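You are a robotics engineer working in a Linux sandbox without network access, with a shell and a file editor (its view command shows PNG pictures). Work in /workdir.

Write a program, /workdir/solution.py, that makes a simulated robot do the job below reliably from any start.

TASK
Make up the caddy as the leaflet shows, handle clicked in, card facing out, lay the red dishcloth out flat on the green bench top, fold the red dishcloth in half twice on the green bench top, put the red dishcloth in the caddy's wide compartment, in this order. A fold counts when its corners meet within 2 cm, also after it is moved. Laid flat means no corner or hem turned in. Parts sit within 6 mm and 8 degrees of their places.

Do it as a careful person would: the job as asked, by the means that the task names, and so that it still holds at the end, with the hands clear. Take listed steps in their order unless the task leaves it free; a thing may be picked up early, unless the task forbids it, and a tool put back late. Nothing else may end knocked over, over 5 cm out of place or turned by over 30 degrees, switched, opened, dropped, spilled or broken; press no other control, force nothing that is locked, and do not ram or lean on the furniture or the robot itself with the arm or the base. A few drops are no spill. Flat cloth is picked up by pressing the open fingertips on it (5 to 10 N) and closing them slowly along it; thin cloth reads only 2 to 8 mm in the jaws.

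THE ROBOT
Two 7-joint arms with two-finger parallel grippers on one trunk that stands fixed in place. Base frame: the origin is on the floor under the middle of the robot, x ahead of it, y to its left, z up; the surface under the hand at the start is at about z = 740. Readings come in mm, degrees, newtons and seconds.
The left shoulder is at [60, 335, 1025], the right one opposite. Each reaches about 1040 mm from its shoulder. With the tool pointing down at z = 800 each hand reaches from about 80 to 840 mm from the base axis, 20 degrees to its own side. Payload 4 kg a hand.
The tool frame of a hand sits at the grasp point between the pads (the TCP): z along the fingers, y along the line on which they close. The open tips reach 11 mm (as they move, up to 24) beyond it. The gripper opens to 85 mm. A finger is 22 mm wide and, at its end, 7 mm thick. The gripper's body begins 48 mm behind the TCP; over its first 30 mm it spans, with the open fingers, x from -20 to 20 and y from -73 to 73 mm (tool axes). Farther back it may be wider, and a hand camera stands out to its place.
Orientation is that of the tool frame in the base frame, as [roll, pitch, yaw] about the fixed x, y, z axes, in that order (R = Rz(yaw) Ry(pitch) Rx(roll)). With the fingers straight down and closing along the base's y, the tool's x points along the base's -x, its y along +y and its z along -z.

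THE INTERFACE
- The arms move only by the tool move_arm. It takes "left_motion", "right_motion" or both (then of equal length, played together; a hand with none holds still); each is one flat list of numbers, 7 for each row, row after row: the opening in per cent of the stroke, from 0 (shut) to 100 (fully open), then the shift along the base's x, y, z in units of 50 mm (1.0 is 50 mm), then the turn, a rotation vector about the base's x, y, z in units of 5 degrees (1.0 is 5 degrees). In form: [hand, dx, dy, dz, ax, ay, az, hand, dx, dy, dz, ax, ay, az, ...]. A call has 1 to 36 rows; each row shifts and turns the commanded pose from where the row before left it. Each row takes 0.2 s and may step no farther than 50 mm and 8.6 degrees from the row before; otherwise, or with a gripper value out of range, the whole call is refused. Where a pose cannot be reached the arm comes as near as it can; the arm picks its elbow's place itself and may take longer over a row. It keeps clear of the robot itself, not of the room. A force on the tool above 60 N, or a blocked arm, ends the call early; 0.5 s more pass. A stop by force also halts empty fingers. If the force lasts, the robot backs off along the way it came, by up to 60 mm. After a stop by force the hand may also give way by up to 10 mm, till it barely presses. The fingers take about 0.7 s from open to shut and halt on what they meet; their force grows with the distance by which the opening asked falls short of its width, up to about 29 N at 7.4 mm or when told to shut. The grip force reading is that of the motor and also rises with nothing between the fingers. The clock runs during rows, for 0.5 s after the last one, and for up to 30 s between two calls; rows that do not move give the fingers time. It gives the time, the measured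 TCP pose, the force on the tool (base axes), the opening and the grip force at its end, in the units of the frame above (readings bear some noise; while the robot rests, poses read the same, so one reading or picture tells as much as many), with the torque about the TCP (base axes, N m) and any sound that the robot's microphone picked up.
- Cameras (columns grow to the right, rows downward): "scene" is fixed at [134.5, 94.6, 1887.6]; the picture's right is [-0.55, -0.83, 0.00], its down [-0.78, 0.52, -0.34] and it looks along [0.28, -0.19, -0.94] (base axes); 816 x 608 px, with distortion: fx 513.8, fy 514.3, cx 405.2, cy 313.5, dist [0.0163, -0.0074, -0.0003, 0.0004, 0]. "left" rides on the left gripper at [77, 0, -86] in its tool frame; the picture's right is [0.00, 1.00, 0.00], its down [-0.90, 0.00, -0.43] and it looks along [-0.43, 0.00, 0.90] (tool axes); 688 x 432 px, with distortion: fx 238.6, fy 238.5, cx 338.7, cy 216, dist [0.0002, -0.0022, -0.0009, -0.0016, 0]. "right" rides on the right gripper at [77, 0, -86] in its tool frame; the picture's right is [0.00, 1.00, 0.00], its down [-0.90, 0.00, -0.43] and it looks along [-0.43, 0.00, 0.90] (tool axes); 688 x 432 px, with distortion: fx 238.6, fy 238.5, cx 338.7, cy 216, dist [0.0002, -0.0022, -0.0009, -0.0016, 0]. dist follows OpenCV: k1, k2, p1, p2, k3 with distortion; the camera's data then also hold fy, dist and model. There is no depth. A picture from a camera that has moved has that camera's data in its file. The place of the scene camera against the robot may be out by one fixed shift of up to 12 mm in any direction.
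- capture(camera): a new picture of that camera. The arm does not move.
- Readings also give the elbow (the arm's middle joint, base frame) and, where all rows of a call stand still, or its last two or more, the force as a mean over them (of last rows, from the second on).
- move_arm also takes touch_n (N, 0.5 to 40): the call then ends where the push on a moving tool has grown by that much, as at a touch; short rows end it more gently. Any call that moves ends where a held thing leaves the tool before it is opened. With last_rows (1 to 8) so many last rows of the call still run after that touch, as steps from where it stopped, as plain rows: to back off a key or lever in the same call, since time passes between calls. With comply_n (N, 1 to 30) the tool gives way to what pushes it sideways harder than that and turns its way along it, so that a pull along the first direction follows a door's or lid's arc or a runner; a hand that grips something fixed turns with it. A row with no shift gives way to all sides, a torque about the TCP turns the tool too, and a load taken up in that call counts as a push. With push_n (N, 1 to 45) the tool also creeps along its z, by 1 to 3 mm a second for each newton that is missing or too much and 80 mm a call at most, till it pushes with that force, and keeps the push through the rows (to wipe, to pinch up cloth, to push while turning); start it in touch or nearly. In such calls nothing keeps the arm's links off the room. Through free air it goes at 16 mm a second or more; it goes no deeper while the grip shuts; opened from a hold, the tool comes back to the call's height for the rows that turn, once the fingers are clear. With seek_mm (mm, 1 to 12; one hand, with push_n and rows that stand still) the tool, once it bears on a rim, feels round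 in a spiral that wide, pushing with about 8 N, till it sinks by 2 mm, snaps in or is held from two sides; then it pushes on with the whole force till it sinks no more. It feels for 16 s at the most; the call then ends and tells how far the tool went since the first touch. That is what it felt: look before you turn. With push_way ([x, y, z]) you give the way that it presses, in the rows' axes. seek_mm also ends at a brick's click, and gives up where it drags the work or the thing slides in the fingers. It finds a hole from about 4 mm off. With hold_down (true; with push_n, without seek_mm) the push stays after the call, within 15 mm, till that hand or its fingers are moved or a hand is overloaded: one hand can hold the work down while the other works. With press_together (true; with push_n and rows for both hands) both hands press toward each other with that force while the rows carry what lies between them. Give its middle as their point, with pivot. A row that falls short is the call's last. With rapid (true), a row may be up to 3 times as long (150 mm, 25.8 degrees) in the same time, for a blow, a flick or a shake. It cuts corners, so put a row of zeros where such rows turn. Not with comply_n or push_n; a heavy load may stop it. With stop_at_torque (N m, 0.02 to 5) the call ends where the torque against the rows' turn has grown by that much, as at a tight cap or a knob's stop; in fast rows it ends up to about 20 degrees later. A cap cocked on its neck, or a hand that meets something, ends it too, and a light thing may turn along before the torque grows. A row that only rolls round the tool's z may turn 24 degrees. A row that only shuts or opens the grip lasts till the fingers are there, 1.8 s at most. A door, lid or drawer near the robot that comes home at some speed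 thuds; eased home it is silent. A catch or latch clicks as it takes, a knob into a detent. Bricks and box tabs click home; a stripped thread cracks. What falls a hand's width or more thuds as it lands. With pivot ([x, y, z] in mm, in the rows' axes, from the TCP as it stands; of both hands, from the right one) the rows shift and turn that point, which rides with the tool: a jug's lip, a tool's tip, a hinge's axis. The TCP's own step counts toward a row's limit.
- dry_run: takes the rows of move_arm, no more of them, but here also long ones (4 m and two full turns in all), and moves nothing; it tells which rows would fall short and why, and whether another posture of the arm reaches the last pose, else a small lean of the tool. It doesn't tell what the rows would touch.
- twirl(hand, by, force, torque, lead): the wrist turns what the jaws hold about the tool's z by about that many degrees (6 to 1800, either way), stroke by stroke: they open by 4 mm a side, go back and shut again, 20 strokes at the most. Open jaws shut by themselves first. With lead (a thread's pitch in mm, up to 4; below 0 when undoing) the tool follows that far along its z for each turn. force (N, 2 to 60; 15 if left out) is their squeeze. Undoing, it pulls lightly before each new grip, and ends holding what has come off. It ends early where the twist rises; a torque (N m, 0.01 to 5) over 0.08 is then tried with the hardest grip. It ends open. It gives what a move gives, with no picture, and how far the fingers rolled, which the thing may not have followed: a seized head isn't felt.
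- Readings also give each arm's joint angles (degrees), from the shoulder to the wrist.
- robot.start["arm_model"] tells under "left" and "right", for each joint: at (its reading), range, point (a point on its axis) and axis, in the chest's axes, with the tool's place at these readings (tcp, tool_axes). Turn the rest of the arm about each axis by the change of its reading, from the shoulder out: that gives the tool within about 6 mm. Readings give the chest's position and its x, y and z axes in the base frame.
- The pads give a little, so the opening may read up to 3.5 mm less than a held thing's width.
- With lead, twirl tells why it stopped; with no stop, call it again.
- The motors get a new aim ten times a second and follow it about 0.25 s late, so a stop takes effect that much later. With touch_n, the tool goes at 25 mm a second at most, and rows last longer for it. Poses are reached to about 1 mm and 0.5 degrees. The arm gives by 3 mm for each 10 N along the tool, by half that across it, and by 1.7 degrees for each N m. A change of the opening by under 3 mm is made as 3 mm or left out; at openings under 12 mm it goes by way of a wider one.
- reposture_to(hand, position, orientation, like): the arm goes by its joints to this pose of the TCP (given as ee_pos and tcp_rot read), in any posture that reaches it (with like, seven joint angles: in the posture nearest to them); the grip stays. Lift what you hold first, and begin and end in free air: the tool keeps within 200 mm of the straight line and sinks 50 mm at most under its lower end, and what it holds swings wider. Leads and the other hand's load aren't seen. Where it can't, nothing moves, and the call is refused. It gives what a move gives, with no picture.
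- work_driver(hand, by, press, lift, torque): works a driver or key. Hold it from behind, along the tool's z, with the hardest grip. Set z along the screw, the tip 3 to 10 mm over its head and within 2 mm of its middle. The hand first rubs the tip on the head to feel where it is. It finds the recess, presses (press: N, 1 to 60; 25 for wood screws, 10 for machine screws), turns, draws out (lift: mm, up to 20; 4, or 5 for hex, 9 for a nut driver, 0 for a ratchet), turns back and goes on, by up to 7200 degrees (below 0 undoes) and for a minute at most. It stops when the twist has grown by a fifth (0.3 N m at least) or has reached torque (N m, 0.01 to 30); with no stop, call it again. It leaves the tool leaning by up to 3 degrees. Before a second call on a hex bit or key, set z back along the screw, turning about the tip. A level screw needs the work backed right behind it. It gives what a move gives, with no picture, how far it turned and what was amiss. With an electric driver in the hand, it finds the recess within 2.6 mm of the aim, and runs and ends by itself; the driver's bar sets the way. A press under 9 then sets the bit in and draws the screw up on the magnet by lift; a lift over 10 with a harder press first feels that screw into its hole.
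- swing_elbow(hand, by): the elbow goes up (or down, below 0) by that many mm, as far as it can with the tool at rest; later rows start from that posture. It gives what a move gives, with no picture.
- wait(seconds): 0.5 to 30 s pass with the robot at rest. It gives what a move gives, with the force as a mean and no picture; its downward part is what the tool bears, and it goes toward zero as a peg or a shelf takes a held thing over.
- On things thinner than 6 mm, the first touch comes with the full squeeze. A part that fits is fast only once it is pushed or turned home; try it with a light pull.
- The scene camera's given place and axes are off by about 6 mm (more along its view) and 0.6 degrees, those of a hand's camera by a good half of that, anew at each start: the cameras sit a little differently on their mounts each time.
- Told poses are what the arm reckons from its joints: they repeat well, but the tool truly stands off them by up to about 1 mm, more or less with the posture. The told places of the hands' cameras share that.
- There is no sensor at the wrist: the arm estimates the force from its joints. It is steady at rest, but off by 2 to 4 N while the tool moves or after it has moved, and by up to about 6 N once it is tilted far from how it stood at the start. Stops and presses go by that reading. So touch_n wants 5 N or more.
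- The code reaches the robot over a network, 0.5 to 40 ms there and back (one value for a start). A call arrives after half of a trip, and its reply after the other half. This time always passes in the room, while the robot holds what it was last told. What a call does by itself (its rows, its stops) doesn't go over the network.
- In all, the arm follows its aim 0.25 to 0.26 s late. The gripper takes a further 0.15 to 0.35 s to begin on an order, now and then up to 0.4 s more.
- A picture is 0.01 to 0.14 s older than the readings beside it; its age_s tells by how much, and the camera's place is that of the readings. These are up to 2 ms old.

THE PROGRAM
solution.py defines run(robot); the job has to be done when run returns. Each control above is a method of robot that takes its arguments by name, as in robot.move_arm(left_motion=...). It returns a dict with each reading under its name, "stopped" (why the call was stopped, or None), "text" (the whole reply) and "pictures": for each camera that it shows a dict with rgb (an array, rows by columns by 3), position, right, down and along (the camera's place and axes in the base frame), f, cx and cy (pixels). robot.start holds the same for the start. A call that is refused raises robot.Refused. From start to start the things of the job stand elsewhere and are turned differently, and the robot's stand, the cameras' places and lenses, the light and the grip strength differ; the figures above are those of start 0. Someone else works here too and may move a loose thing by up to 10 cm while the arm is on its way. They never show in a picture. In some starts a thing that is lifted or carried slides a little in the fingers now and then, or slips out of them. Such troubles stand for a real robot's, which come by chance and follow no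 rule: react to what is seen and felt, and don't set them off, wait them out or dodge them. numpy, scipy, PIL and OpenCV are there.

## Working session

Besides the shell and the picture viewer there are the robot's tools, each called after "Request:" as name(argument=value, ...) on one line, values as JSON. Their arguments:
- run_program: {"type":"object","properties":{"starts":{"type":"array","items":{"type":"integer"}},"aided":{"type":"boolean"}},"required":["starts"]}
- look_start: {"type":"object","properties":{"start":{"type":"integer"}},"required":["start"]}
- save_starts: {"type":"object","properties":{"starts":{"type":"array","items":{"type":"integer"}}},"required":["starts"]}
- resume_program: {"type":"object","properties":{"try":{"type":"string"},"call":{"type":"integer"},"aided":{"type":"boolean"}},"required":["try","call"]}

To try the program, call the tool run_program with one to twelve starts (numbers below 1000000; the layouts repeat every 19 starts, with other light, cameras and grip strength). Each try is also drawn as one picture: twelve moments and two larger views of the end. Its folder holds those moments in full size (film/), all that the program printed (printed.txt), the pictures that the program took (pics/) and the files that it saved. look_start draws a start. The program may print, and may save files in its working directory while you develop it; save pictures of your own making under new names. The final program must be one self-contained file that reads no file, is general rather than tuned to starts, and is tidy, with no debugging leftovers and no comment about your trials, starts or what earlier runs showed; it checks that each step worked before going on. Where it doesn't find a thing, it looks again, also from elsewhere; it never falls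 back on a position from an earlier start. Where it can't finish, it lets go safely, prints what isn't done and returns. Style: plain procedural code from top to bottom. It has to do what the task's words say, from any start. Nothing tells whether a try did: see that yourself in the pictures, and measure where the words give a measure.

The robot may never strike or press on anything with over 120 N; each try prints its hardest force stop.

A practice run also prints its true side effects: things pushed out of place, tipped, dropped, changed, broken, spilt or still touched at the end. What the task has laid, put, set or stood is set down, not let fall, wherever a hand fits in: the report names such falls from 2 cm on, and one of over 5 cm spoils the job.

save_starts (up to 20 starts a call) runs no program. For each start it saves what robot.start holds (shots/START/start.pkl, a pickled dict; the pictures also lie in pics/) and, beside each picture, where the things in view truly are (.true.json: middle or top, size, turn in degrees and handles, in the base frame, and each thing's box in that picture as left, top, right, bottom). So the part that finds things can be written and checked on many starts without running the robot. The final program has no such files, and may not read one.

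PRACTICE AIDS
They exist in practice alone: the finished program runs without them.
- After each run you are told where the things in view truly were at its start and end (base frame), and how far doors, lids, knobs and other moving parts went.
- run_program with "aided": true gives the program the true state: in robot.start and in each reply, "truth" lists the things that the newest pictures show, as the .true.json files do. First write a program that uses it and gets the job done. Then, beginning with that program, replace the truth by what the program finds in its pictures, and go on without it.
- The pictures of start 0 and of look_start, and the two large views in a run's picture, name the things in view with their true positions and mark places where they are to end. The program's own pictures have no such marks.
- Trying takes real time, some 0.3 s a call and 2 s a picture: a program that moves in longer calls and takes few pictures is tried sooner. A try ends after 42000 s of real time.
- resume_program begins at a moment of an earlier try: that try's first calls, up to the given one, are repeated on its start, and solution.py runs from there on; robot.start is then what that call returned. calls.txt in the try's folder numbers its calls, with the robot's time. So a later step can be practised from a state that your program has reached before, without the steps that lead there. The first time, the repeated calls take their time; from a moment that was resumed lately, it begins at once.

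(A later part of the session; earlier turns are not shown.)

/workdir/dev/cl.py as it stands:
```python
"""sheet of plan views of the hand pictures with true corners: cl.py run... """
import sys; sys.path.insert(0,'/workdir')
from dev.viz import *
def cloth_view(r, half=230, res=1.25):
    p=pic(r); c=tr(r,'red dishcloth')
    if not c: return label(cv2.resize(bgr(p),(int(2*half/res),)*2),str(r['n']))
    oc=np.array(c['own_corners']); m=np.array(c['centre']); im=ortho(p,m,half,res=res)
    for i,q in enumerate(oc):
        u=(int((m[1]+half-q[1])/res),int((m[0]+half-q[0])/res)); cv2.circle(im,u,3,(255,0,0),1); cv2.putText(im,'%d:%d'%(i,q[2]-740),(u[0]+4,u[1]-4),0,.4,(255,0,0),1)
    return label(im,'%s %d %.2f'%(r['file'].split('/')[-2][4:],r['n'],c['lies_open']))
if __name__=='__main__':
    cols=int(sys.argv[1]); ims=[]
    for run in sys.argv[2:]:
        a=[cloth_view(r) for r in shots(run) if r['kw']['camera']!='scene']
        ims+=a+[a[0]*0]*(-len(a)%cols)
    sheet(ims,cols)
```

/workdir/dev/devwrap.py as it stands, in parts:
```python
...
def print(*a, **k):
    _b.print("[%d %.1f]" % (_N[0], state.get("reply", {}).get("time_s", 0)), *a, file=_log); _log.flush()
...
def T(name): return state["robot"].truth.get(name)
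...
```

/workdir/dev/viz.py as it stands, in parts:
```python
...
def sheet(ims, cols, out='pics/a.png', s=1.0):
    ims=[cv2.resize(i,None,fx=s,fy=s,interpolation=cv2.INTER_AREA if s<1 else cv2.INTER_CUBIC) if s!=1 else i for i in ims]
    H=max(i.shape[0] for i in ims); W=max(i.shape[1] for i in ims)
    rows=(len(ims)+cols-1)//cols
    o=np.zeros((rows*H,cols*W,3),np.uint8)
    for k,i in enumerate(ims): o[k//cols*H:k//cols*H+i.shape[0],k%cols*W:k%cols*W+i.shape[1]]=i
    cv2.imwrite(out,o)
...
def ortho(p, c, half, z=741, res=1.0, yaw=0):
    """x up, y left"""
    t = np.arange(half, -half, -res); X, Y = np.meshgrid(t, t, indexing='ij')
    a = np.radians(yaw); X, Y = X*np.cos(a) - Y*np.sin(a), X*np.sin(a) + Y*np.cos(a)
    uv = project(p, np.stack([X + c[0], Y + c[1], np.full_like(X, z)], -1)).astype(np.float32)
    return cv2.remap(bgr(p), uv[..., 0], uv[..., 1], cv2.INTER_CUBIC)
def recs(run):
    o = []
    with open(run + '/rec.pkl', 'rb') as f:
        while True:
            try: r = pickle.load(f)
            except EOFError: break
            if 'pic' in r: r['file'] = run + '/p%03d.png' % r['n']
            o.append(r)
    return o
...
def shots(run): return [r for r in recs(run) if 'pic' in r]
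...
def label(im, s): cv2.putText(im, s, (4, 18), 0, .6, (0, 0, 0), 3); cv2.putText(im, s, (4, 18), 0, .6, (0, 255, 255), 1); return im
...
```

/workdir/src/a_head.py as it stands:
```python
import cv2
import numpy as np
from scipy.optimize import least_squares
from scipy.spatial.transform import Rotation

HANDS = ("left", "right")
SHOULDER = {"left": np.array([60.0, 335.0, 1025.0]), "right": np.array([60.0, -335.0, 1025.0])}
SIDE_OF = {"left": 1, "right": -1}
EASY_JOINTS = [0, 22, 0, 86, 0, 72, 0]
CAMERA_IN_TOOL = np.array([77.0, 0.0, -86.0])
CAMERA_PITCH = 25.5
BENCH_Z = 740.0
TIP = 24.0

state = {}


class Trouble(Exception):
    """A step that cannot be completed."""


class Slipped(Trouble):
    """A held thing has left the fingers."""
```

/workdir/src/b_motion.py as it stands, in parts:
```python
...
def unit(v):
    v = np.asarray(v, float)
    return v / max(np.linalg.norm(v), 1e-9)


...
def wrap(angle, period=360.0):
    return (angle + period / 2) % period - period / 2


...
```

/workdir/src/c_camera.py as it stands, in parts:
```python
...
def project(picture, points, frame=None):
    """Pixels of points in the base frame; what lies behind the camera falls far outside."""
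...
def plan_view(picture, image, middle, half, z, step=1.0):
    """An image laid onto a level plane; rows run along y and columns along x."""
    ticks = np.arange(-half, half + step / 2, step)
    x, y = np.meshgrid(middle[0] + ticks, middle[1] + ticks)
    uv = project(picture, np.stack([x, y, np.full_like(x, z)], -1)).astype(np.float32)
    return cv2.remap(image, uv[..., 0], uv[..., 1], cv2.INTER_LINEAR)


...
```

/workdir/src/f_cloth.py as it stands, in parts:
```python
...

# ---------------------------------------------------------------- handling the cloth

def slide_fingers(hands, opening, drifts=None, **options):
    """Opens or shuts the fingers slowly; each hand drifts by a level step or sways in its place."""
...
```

View /workdir/pics/a.png

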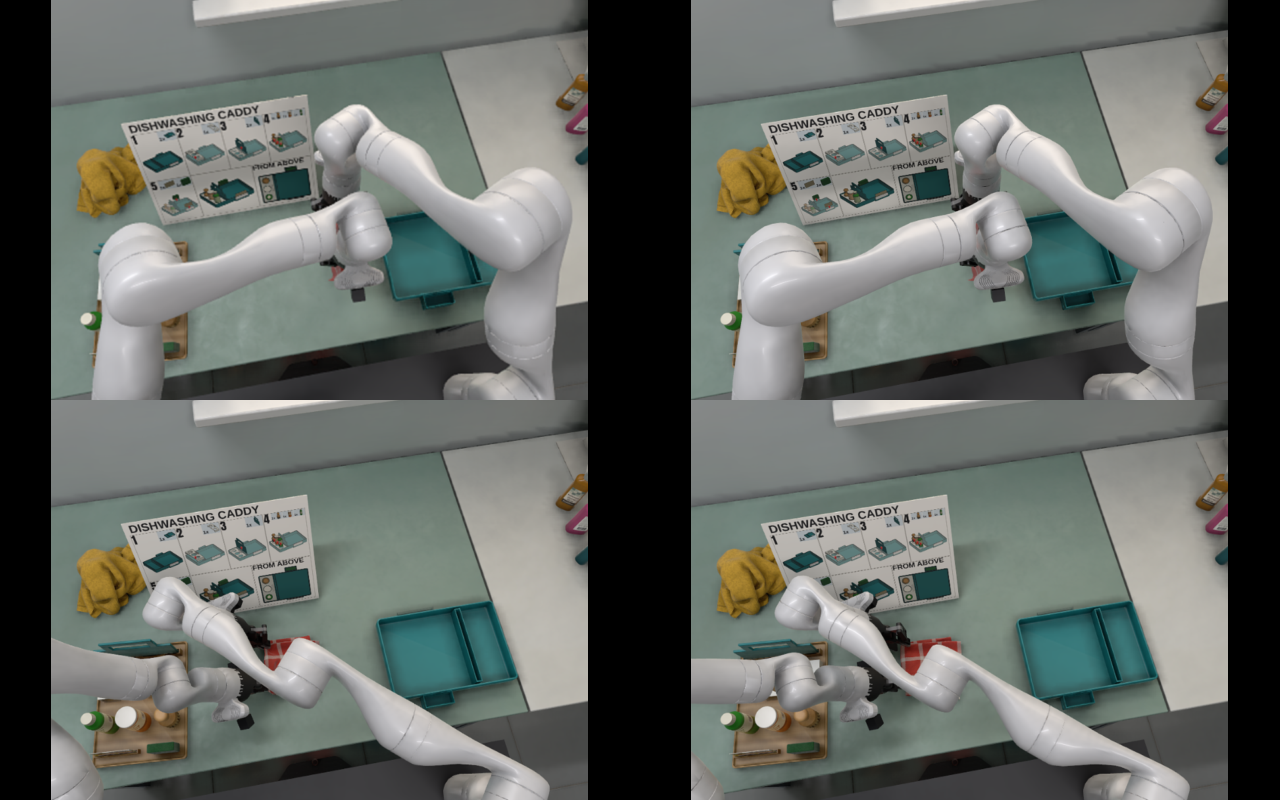

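```bash
cd /workdir
python dev/cl.py 5 runs/009_start1 runs/009_start6 runs/009_start3 runs/009_start8 runs/009_start14 runs/009_start12
```

```text
(no output)
```

View /workdir/pics/a.png

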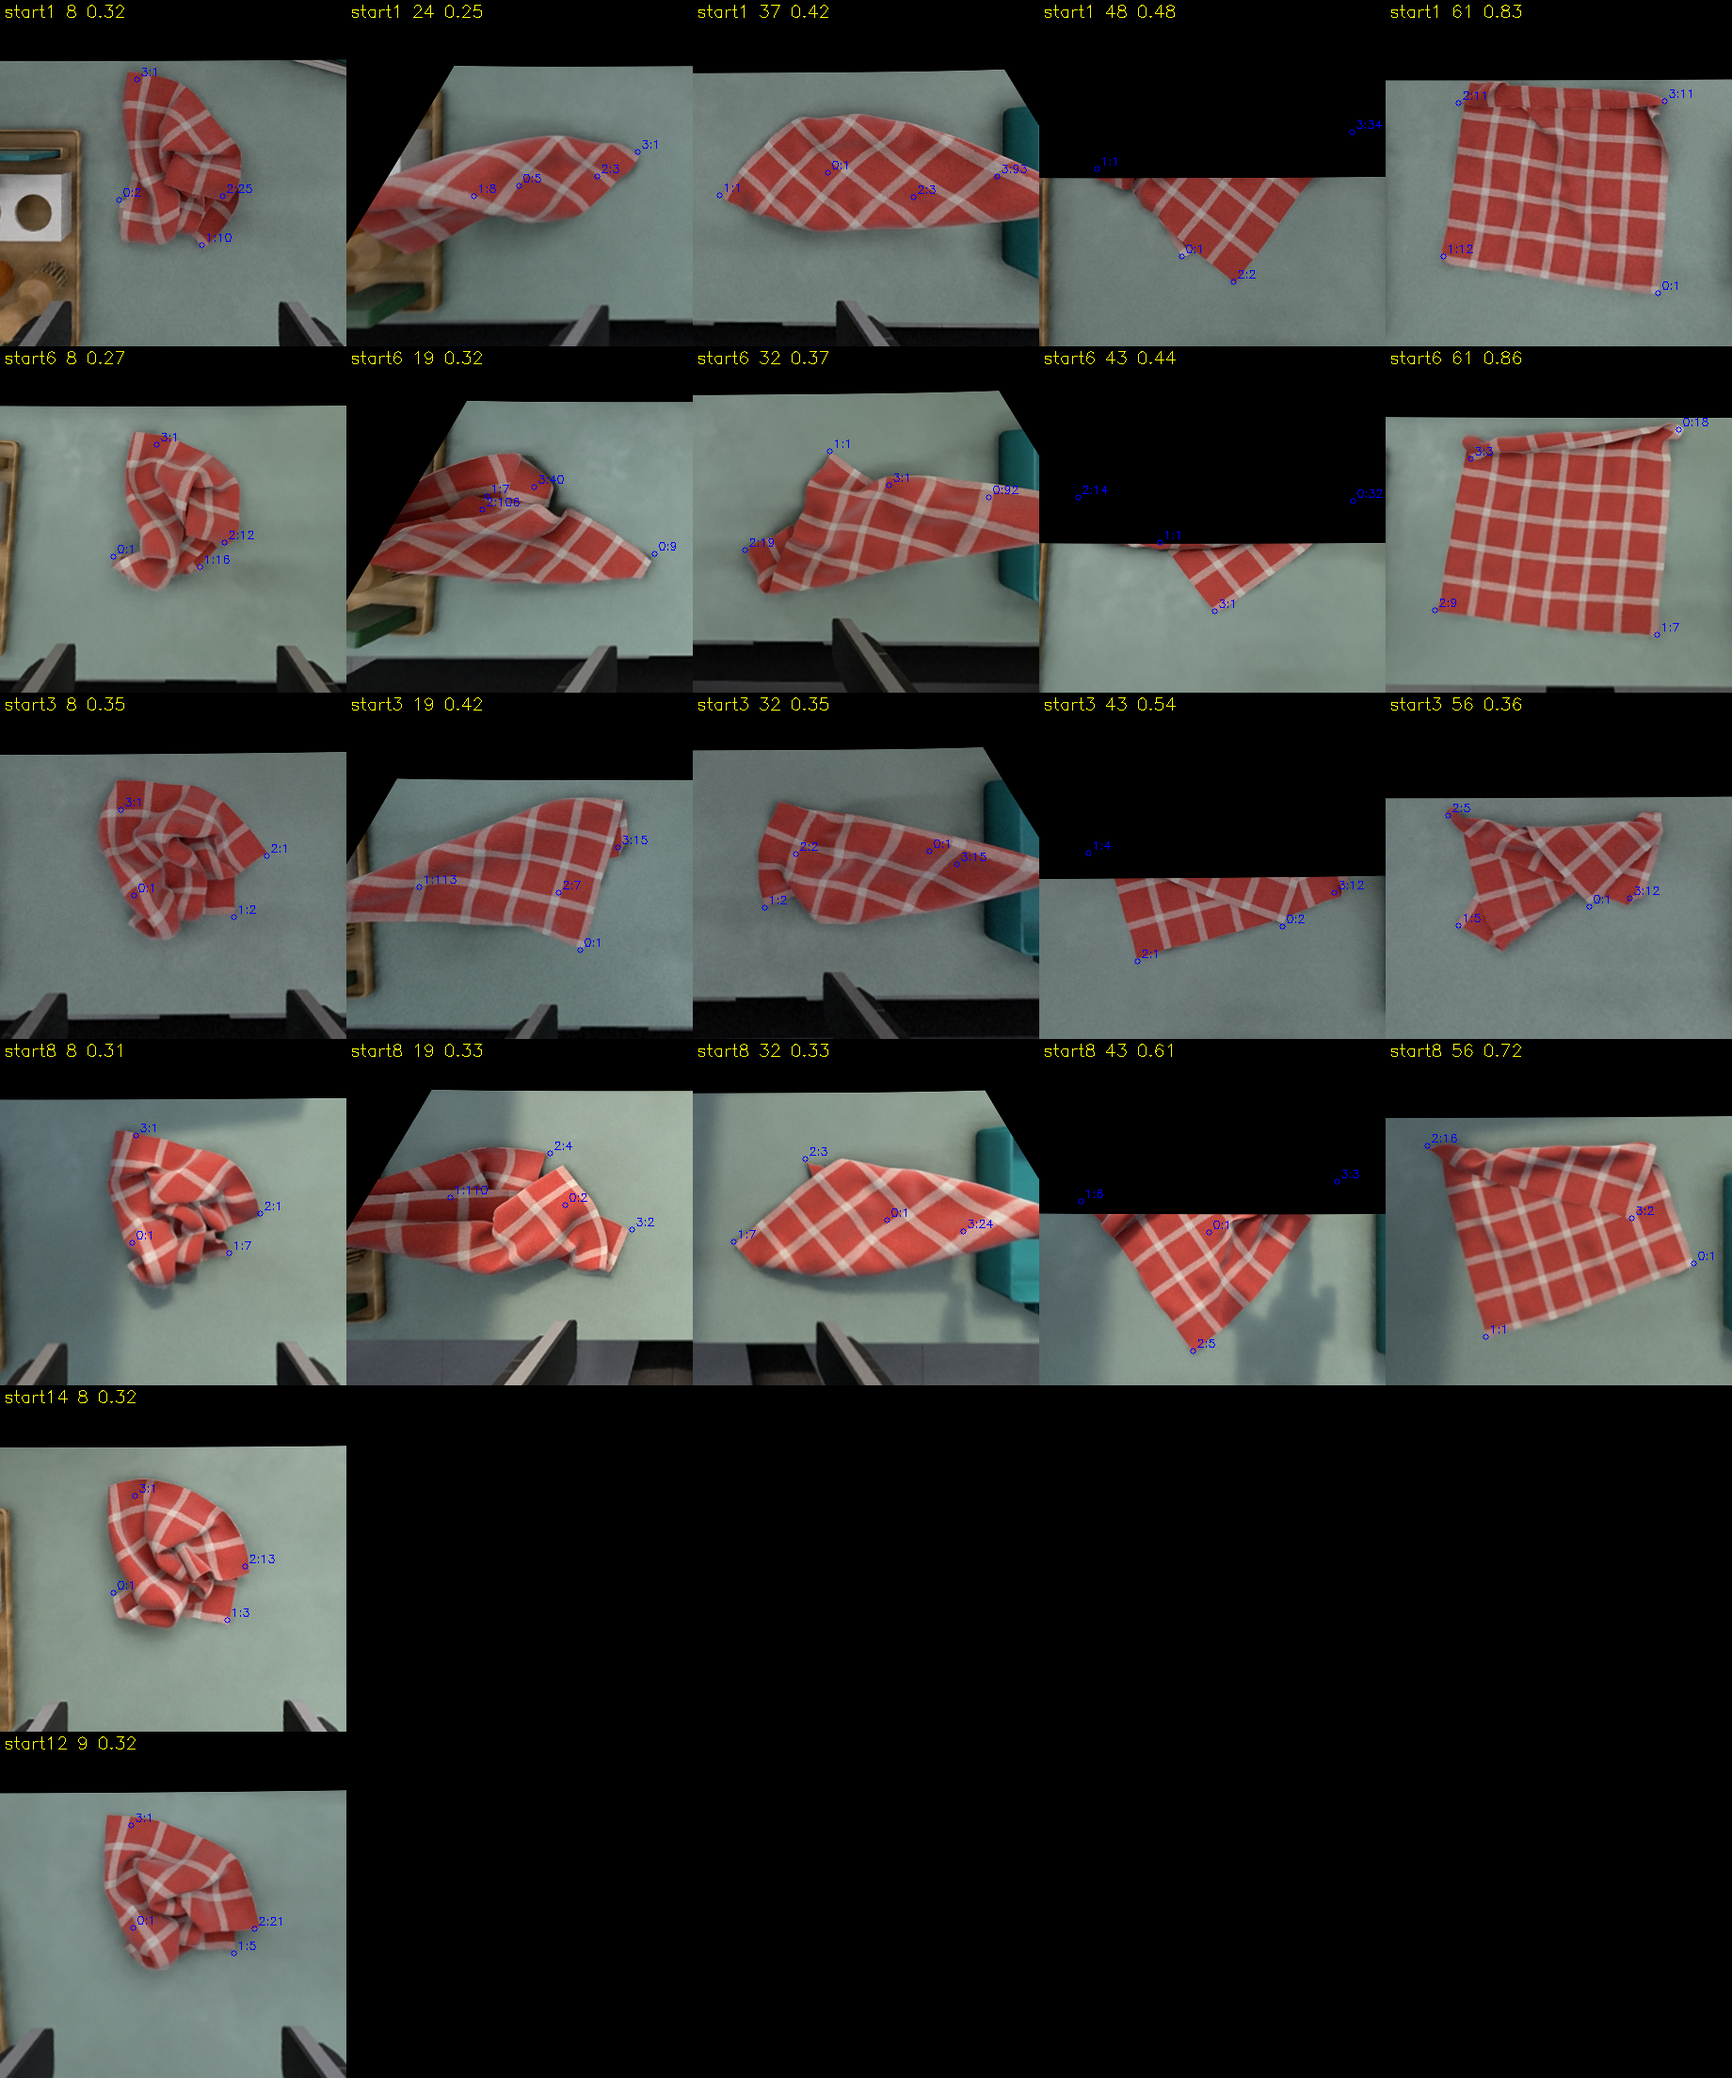

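```bash
cd /workdir; python - <<'E'
from dev.viz import *
ims=[]
for run,n,k in [('runs/013_start6',23,1),('runs/009_start8',43,2),('runs/009_start8',56,0),('runs/009_start1',48,2),('runs/009_start3',43,2),('runs/009_start1',61,0)]:
    r=[r for r in shots(run) if r['n']==n][0]; p=pic(r); oc=np.array(tr(r,'red dishcloth')['own_corners'])
    im=ortho(p,oc[k],80,res=.35); ims.append(im)
sheet(ims,3)
r=[r for r in shots('runs/013_start6') if r['n']==23][0]; p=pic(r); oc=np.array(tr(r,'red dishcloth')['own_corners']); print(oc)
a,b=oc[1],oc[2]; e=(b-a)/np.linalg.norm(b-a); t=np.arange(-10,310,1.)
P=a+t[:,None]*e+np.array([-20,0,0]); uv=project(p,P).astype(np.float32); c=cv2.remap(p['rgb'],uv[None,:,0],uv[None,:,1],cv2.INTER_LINEAR)[0].astype(float)
q=np.log(c[:,0]/c[:,1]); print(c[[2,15,35]]); th=.65
print([ (t[i],'up' if q[i]>th else 'dn') for i in range(1,len(t)) if (q[i]>th)!=(q[i-1]>th)])
E
```

```text
[[ 337. -114.  869.]
 [ 460. -113.  741.]
 [ 461.  174.  741.]
 [ 348.  137.  883.]]
[[108. 123. 111.]
 [150. 119. 112.]
 [144.  70.  65.]]
[(np.float64(14.0), 'up'), (np.float64(50.0), 'dn'), (np.float64(62.0), 'up'), (np.float64(97.0), 'dn'), (np.float64(109.0), 'up'), (np.float64(117.0), 'dn'), (np.float64(122.0), 'up'), (np.float64(142.0), 'dn'), (np.float64(153.0), 'up'), (np.float64(190.0), 'dn'), (np.float64(199.0), 'up'), (np.float64(237.0), 'dn'), (np.float64(247.0), 'up'), (np.float64(284.0), 'dn')]
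```

View /workdir/pics/a.png

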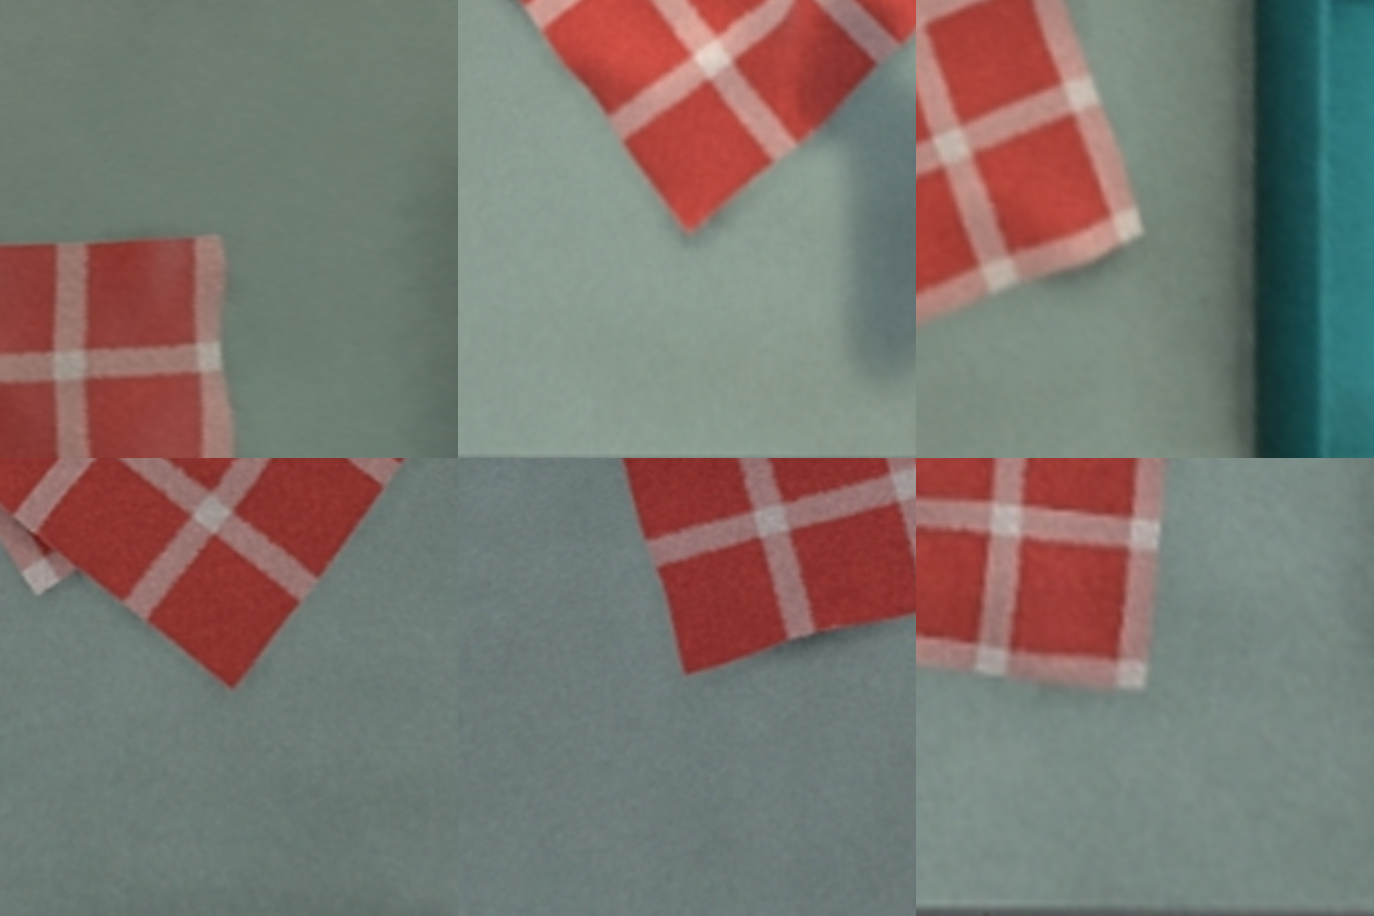

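```bash
cd /workdir; cat > /tmp/new_see.py <<'E'


# ---------------------------------------------------------------- seeing the cloth

def disc(radius):
    return cv2.getStructuringElement(cv2.MORPH_ELLIPSE, (2 * radius + 1, 2 * radius + 1))


def cloth_colours(picture):
    """Each pixel's redness against the bench, and whether it belongs to the cloth."""
    rgb = cv2.GaussianBlur(picture["rgb"].astype(np.float32), (0, 0), 0.7) + 4
    redness = np.log(rgb[..., 0] / rgb[..., 1])
    blueness = np.log(rgb[..., 2] / rgb[..., 1])
    bench = (redness < -0.03) & (redness > -0.4) & (rgb[..., 1] > 60)
    bench_red, bench_blue = (np.median(c[bench]) if bench.any() else 0.0 for c in (redness, blueness))
    redness, blueness = redness - bench_red, blueness - bench_blue
    red = (redness > 0.6) & (blueness > -0.2 * redness + 0.02) & (rgb[..., 0] > 50)
    red = cv2.morphologyEx(red.astype(np.uint8), cv2.MORPH_OPEN, disc(1))
    pale = (redness > 0.19) & (blueness > -0.08) & (rgb[..., 0] > 60)
    mask = (red > 0) | (pale & (cv2.dilate(red, disc(14)) > 0))
    return redness, mask.astype(np.float32)


def see_cloth(picture, middle, z=BENCH_Z + 2, half=320):
    """The cloth from above: its outline, its whole red checks and those of its own corners that lie clear."""
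    redness, mask = (plan_view(picture, image, middle, half, z) for image in cloth_colours(picture))
    mask = cv2.morphologyEx((mask > 0.5).astype(np.uint8), cv2.MORPH_CLOSE, disc(6))
    found = cv2.findContours(cv2.morphologyEx(mask, cv2.MORPH_OPEN, disc(1)), cv2.RETR_EXTERNAL, cv2.CHAIN_APPROX_NONE)[0]
    if not found or max(map(cv2.contourArea, found)) < 2500:
        return None
    contour = max(found, key=cv2.contourArea)
    mask = cv2.fillPoly(np.zeros_like(mask), [contour], 1)
    origin = np.asarray(middle[:2], float) - half
    cloth = {"outline": contour[::-1, 0] + origin, "mask": mask, "origin": origin, "area": float(mask.sum()),
             "middle": np.argwhere(mask).mean(0)[::-1] + origin}
    red = (redness > np.mean(np.percentile(redness[mask > 0], [15, 70]))) & (mask > 0)
    red = cv2.morphologyEx(red.astype(np.uint8), cv2.MORPH_OPEN, disc(2))
    quads = [quad_of(c[:, 0] + origin) for c in cv2.findContours(red, cv2.RETR_EXTERNAL, cv2.CHAIN_APPROX_NONE)[0]]
    cloth["checks"] = [quad for quad in quads if quad is not None]
    cloth["corners"] = [corner for quad in cloth["checks"] for corner in own_corners(cloth, quad)]
    return cloth


def fit_line(points):
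    middle = points.mean(0)
    return middle, np.linalg.svd(points - middle, full_matrices=False)[2][0]


def crossing(line, other_line):
    (a, way_a), (b, way_b) = line, other_line
    return a + way_a * np.linalg.lstsq(np.stack([way_a, -way_b], 1), b - a, rcond=None)[0][0]


def quad_of(points):
    """The four corners of a red patch, anticlockwise, if it is a whole check."""
    middle, size, turn = cv2.minAreaRect(points.astype(np.float32))
    if min(size) < 0.7 * CHECK or max(size) > 1.35 * CHECK:
        return None
    bearing = np.degrees(np.arctan2(*(points - middle).T[::-1]))
    lines = [fit_line(points[np.abs(wrap(bearing - turn - 90 * k)) < 33]) for k in range(4)]
    quad = np.array([crossing(lines[k - 1], lines[k]) for k in range(4)])
    stray = [abs(cv2.pointPolygonTest(quad.astype(np.float32), tuple(p), True)) for p in points[::4]]
    return quad if np.mean(stray) < 1.3 else None


def covered(cloth, points):
    """Whether places on the bench lie under the cloth."""
    at = np.clip(np.round(points - cloth["origin"]).astype(int), 0, len(cloth["mask"]) - 1)
    return cloth["mask"][at[..., 1], at[..., 0]]


def own_corners(cloth, quad):
    """The corners of a check at which the cloth ends on two sides, just as the weave's pattern does."""
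    beyond = np.arange(0.5, 24)
    ends = []
    for k in range(4):
        a, b = quad[k - 1], quad[k]
        outward = unit(a + b - quad[k - 2] - quad[k - 3])
        cover = covered(cloth, np.linspace(a, b, 12)[1:-1, None] + beyond[:, None] * outward)
        ends.append(min((np.abs(cover - (beyond < hem)).sum(1).mean(), hem) for hem in (1.5, STRIPE)))
    corners = []
    for k in range(4):
        (miss_a, hem_a), (miss_b, hem_b) = ends[k], ends[(k + 1) % 4]
        edges = [quad[k - 1] - quad[k], quad[(k + 1) % 4] - quad[k]]
        ways = [unit(edge) for edge in edges]
        flaw = miss_a + miss_b + 12 * abs(ways[0] @ ways[1]) + sum(abs(np.linalg.norm(e) - CHECK) for e in edges) / 2
        if max(miss_a, miss_b) < 5:
            corners.append({"tip": quad[k] - hem_b * ways[0] - hem_a * ways[1], "ways": ways, "flaw": flaw,
                            "inward": unit(ways[0] + ways[1]), "pale": [hem_a == STRIPE, hem_b == STRIPE]})
    return corners
E
python - <<'E'
s=open('/workdir/src/f_cloth.py').read()
b=s.index('\n\n# ---------------------------------------------------------------- handling')
open('/workdir/dev/old_see.py','w').write(s[:b])
open('/workdir/src/f_see_cloth.py','w').write(open('/tmp/new_see.py').read())
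open('/workdir/src/g_cloth.py','w').write(s[b:])
import os; os.remove('/workdir/src/f_cloth.py')
s=open('/workdir/src/a_head.py').read().replace('TIP = 24.0\n','TIP = 24.0\nSIDE = 290.0\nSTRIPE = 11.0\nCHECK = SIDE / 6 - STRIPE\n')
open('/workdir/src/a_head.py','w').write(s)
E
cat > dev/v1.py <<'E'
import sys,time; sys.path.insert(0,'/workdir')
from dev.viz import *
L=lib(); np.set_printoptions(precision=1,suppress=True)
def draw(p,cl,oc,m,name,half=230,res=1.5):
    im=ortho(p,[*m[:2],0],half,res=res); U=lambda q:(int((m[1]+half-q[1])/res),int((m[0]+half-q[0])/res))
    if cl:
        cv2.polylines(im,[np.array([U(q) for q in cl['outline']])],True,(0,255,255),1)
        for q in cl['checks']: cv2.polylines(im,[np.array([U(v) for v in q])],True,(255,255,255),1)
        for k in cl['corners']: cv2.circle(im,U(k['tip']),6,(0,255,0),2); cv2.putText(im,'%.0f'%k['flaw'],U(k['tip']+[8,-8]),0,.5,(0,0,0),2)
    for q in oc: cv2.circle(im,U(q),2,(255,0,0),-1)
    return label(im,name)
if __name__=='__main__':
    ims=[]; good=[]; bad=[]; sizes={}
    for run in sorted(glob.glob('runs/*')):
        if not glob.glob(run+'/rec.pkl'): continue
        for r in shots(run):
            c=tr(r,'red dishcloth')
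            if not c or r['kw']['camera']=='scene': continue
            p=pic(r); oc=np.array(c['own_corners']); t=time.time(); cl=L.see_cloth(p,c['centre']); t=time.time()-t
            if not cl: continue
            sizes.setdefault(run.split('start')[1],[]).extend(np.linalg.norm(q-np.roll(q,1,0),axis=1).mean() for q in cl['checks'])
            for k in cl['corners']:
                d=np.linalg.norm(oc[:,:2]-k['tip'],axis=1); (good if d.min()<15 else bad).append((k['flaw'],d.min(),run[5:],r['n']))
            if c['lies_open']<.7 or 1: ims.append(draw(p,cl,oc,c['centre'],'%s %d'%(run[5:],r['n'])))
    print(len(ims),t); print('good',np.sort([g[0] for g in good])); print('err',np.percentile([g[1] for g in good],[50,90])); print('bad',[(round(b[0],1),round(b[1]),b[2],b[3]) for b in sorted(bad)])
    print({k:round(np.median(v),1) for k,v in sizes.items() if v})
    a,b=int(sys.argv[1]),int(sys.argv[2]); sheet(ims[a:b],6)
E
python dev/v1.py 0 30
```

```text
83 0.15211868286132812
good [ 3.9  4.3  4.7  5.1  5.4  5.7  6.2  6.9  8.   8.5  8.6  8.7  9.1  9.3
  9.9 10.7 10.9 11.2 11.5 11.6 11.8 13.1 15.6]
err [4.1 8.4]
bad [(np.float64(6.4), 75, '009_start3', 32), (np.float64(8.1), 126, '016_start6', 30), (np.float64(9.2), 129, '013_start6', 31), (np.float64(9.4), 38, '009_start14', 8), (np.float64(12.6), 40, '012_start6', 101), (np.float64(34.8), 118, '008_start6', 31)]
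{'1': np.float64(36.6), '11': np.float64(34.1), '16': np.float64(35.2), '6': np.float64(35.7), '12': np.float64(36.1), '14': np.float64(33.9), '3': np.float64(37.0), '8': np.float64(36.0)}
```

View /workdir/pics/a.png

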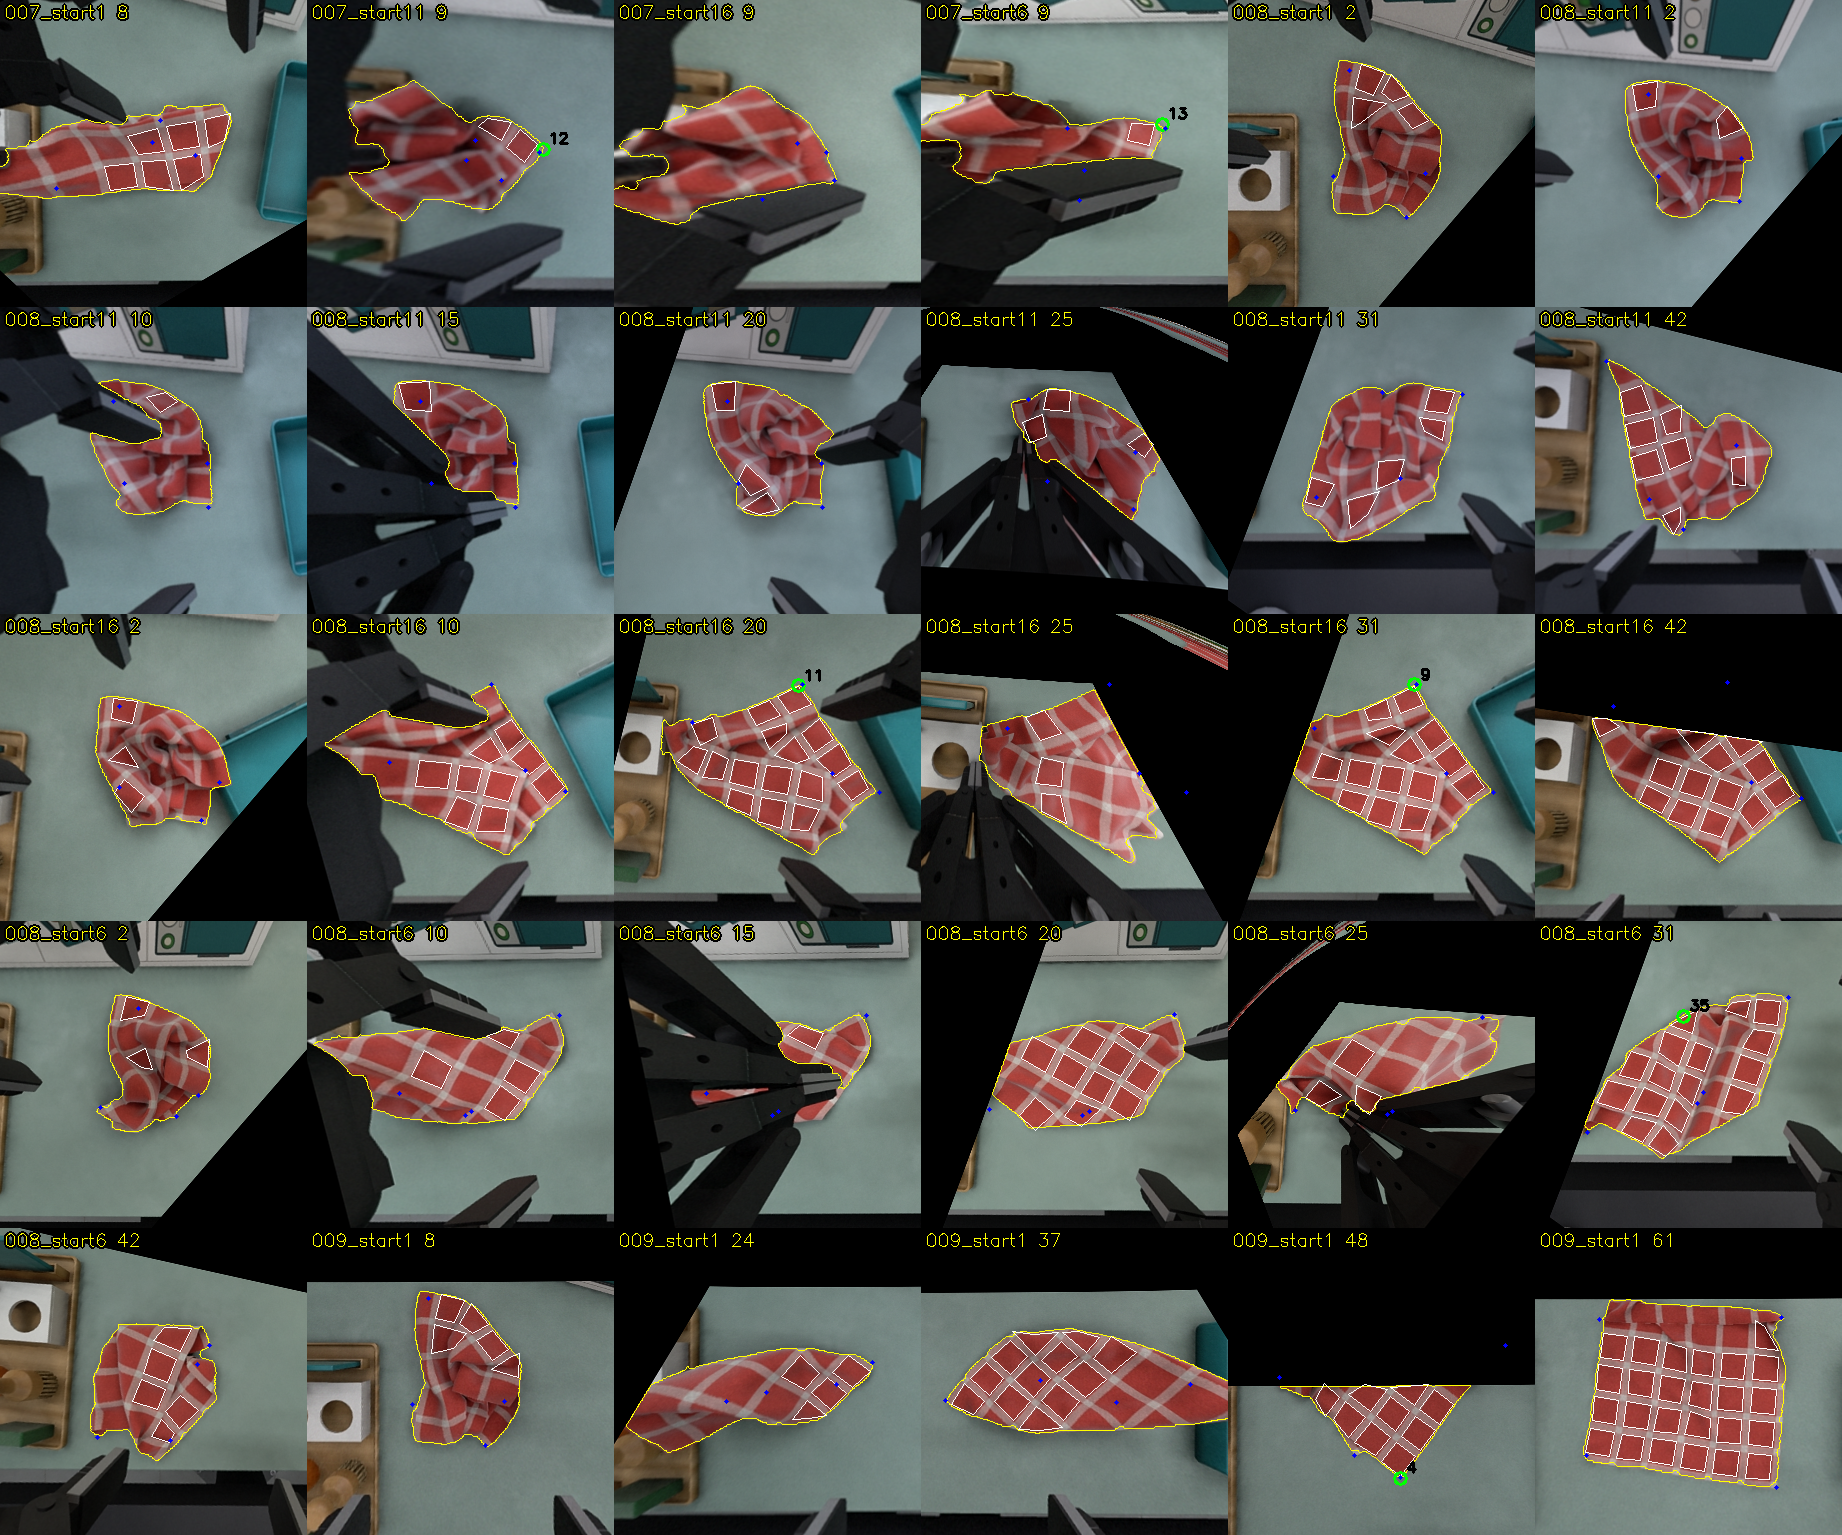

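```bash
cd /workdir; python - <<'E'
from dev.v1 import *
ims=[]
for run,n,k in [('009_start1',24,3),('009_start1',37,1),('009_start1',61,0),('009_start1',61,1),('008_start16',31,None),('009_start6',61,1),('009_start8',56,0),('009_start8',32,1),('009_start3',19,0),('009_start6',19,0),('009_start3',32,1),('009_start14',8,1)]:
    r=[r for r in shots('runs/'+run) if r['n']==n][0]; p=pic(r); c=tr(r,'red dishcloth'); oc=np.array(c['own_corners'])
    if k is None: k=np.argmin(oc[:,1])
    cl=L.see_cloth(p,c['centre']); ims.append(draw(p,cl,oc,oc[k],run[4:]+' %d z%d'%(n,oc[k][2]-740),70,.4))
    red,_=L.cloth_colours(p); q=dict(p); q['rgb']=np.dstack([np.clip((red+.2)*300,0,255).astype(np.uint8)]*3); ims.append(ortho(q,oc[k],70,res=.4))
sheet(ims,6,s=.85)
E
```

```text
(no output)
```

View /workdir/pics/a.png

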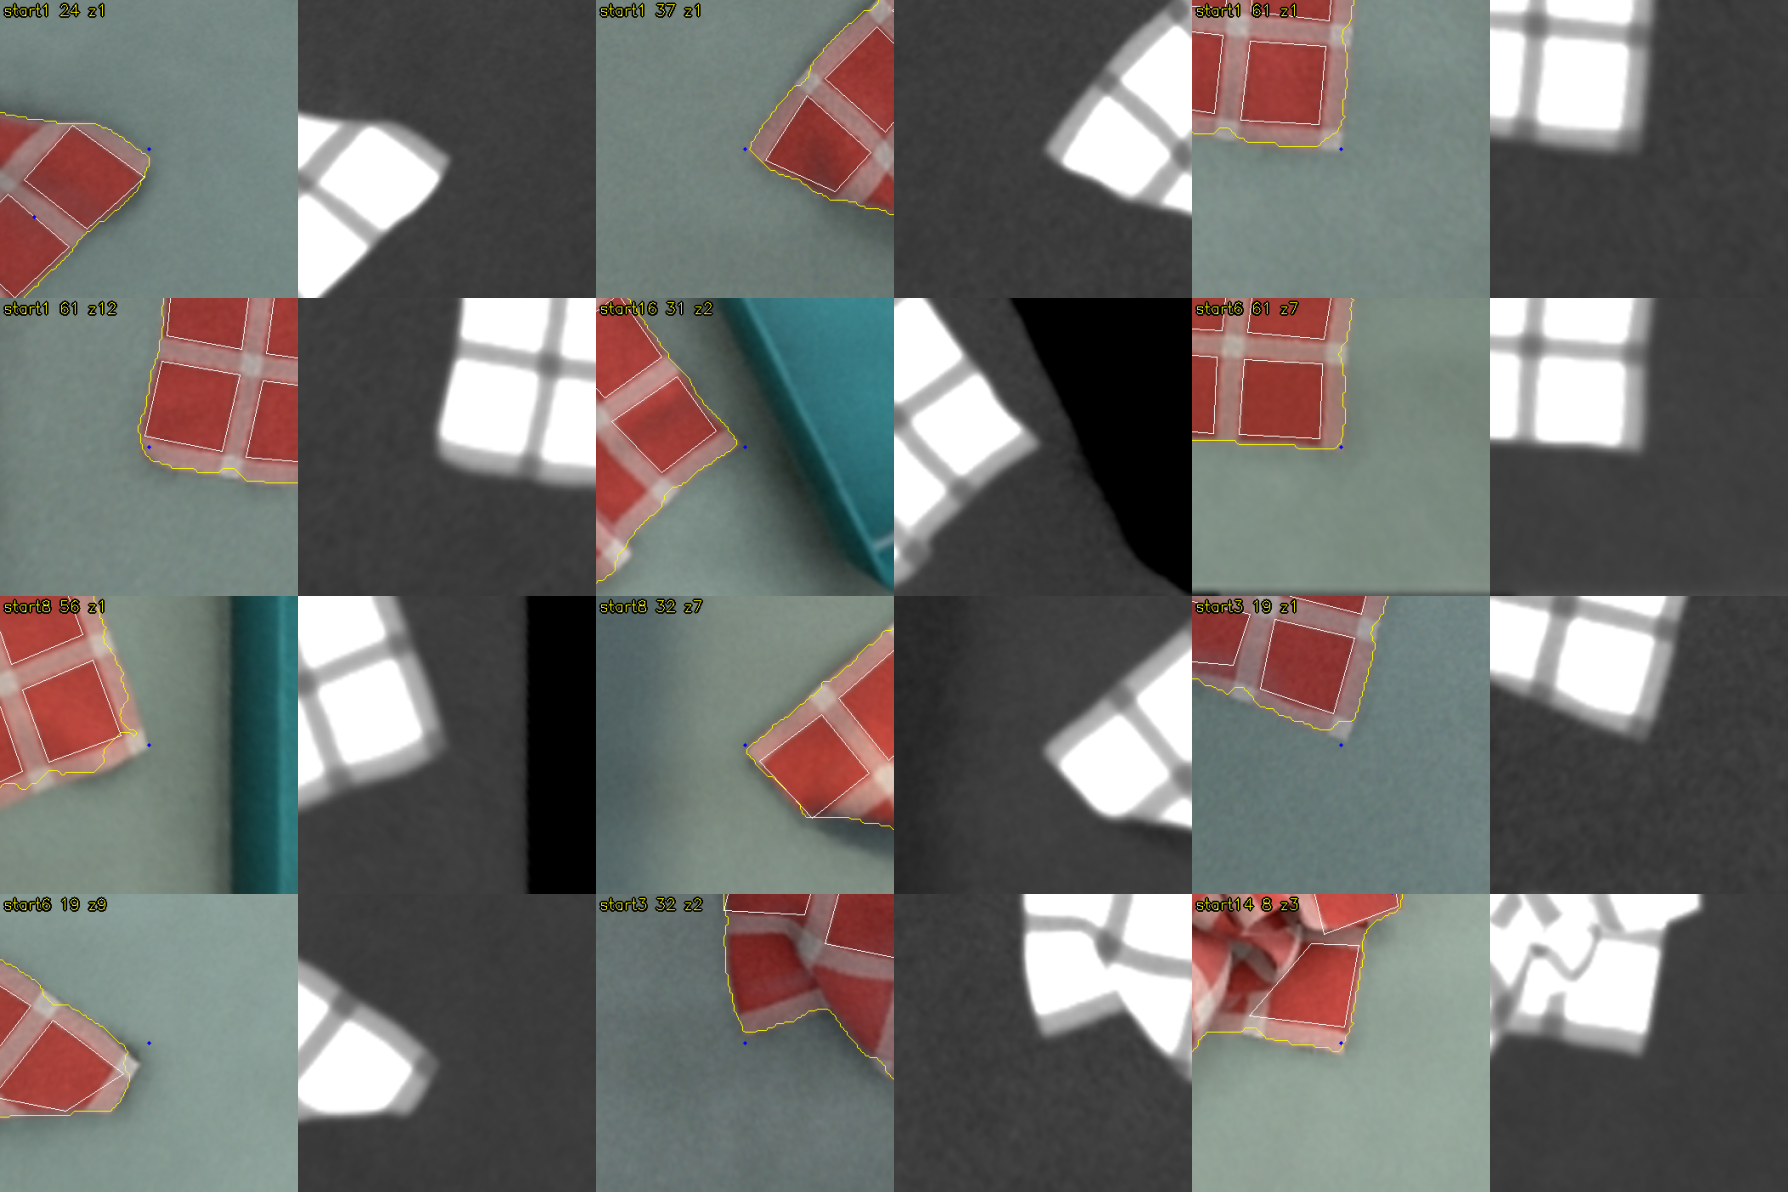

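```bash
cd /workdir; python - <<'E'
s=open('src/f_see_cloth.py').read()
s=s.replace("np.abs(cover - (beyond < hem)).sum(1).mean(), hem) for hem in (1.5, STRIPE)","(cover != (beyond < hem + 1)).sum(1).mean(), hem) for hem in (1.0, STRIPE)")
s=s.replace("pale = (redness > 0.19) & (blueness > -0.08) & (rgb[..., 0] > 60)","pale = (redness > 0.18) & (blueness > -0.06 - 0.3 * redness) & (rgb[..., 0] > 60)")
open('src/f_see_cloth.py','w').write(s)
E
python dev/v1.py 27 57
```

```text
83 0.16206717491149902
good [ 2.1  2.2  2.2  2.4  2.4  3.4  3.6  3.6  3.6  4.   4.2  4.2  4.4  4.6
  4.6  4.6  4.6  4.6  4.7  4.8  5.   5.1  5.1  5.2  5.2  5.3  5.3  5.3
  5.5  5.8  5.8  5.9  5.9  6.   6.2  6.3  6.3  6.4  6.4  6.6  6.7  6.7
  6.8  6.8  6.9  7.   7.1  7.3  7.3  7.4  7.5  8.   8.2  8.3  8.8  8.8
  9.   9.2  9.2  9.3  9.5  9.6 10.1 10.1 10.2 10.3 10.6 10.8 10.9 11.4
 11.6 13.7 21.8 33. ]
err [4.3 8.3]
bad [(np.float64(3.6), 133, '015_start6', 17), (np.float64(4.5), 74, '009_start3', 32), (np.float64(5.1), 140, '016_start6', 30), (np.float64(5.7), 137, '015_start6', 17), (np.float64(5.8), 37, '008_start11', 2), (np.float64(6.1), 43, '009_start3', 8), (np.float64(6.4), 57, '009_start3', 43), (np.float64(6.6), 43, '008_start11', 20), (np.float64(7.3), 125, '016_start6', 30), (np.float64(7.8), 38, '009_start14', 8), (np.float64(8.6), 128, '013_start6', 31), (np.float64(9.8), 110, '012_start6', 18), (np.float64(10.0), 147, '015_start6', 32), (np.float64(10.1), 127, '012_start6', 19), (np.float64(10.8), 40, '012_start6', 101), (np.float64(11.5), 26, '008_start6', 25), (np.float64(11.7), 115, '012_start6', 18), (np.float64(12.2), 54, '009_start8', 43), (np.float64(12.4), 52, '008_start11', 15), (np.float64(12.5), 38, '012_start6', 101), (np.float64(13.6), 18, '009_start6', 19), (np.float64(13.8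), 139, '012_start6', 40), (np.float64(14.0), 146, '012_start6', 8), (np.float64(14.4), 134, '012_start6', 19), (np.float64(15.3), 104, '012_start6', 41), (np.float64(17.9), 39, '008_start16', 42), (np.float64(17.9), 91, '012_start6', 85), (np.float64(18.6), 95, '008_start6', 31), (np.float64(19.3), 55, '009_start6', 19), (np.float64(20.7), 38, '010_start6', 2), (np.float64(21.5), 21, '008_start11', 42), (np.float64(21.7), 67, '009_start1', 37), (np.float64(21.7), 38, '013_start6', 2), (np.float64(21.8), 77, '009_start1', 37), (np.float64(21.8), 76, '009_start1', 8), (np.float64(22.6), 135, '013_start6', 31), (np.float64(23.1), 80, '009_start8', 32), (np.float64(24.3), 120, '012_start6', 40), (np.float64(24.5), 66, '012_start6', 85), (np.float64(24.8), 87, '009_start6', 43), (np.float64(24.8), 36, '007_start11', 9), (np.float64(25.9), 84, '008_start6', 10), (np.float64(26.1), 58, '008_start11', 20), (np.float64(26.4), 129, '009_start1', 48), (np.float64(26.5), 89, '009_start1', 37), (np.float64(27.9), 67, '009_start1', 24), (np.float64(29.0), 108, '009_start6', 43), (np.float64(32.9), 118, '008_start6', 31), (np.float64(37.2), 76, '008_start16', 42), (np.float64(45.1), 102, '008_start16', 42)]
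{'1': np.float64(36.6), '11': np.float64(34.2), '16': np.float64(35.2), '6': np.float64(35.7), '12': np.float64(36.1), '14': np.float64(33.9), '3': np.float64(37.0), '8': np.float64(36.0)}
```

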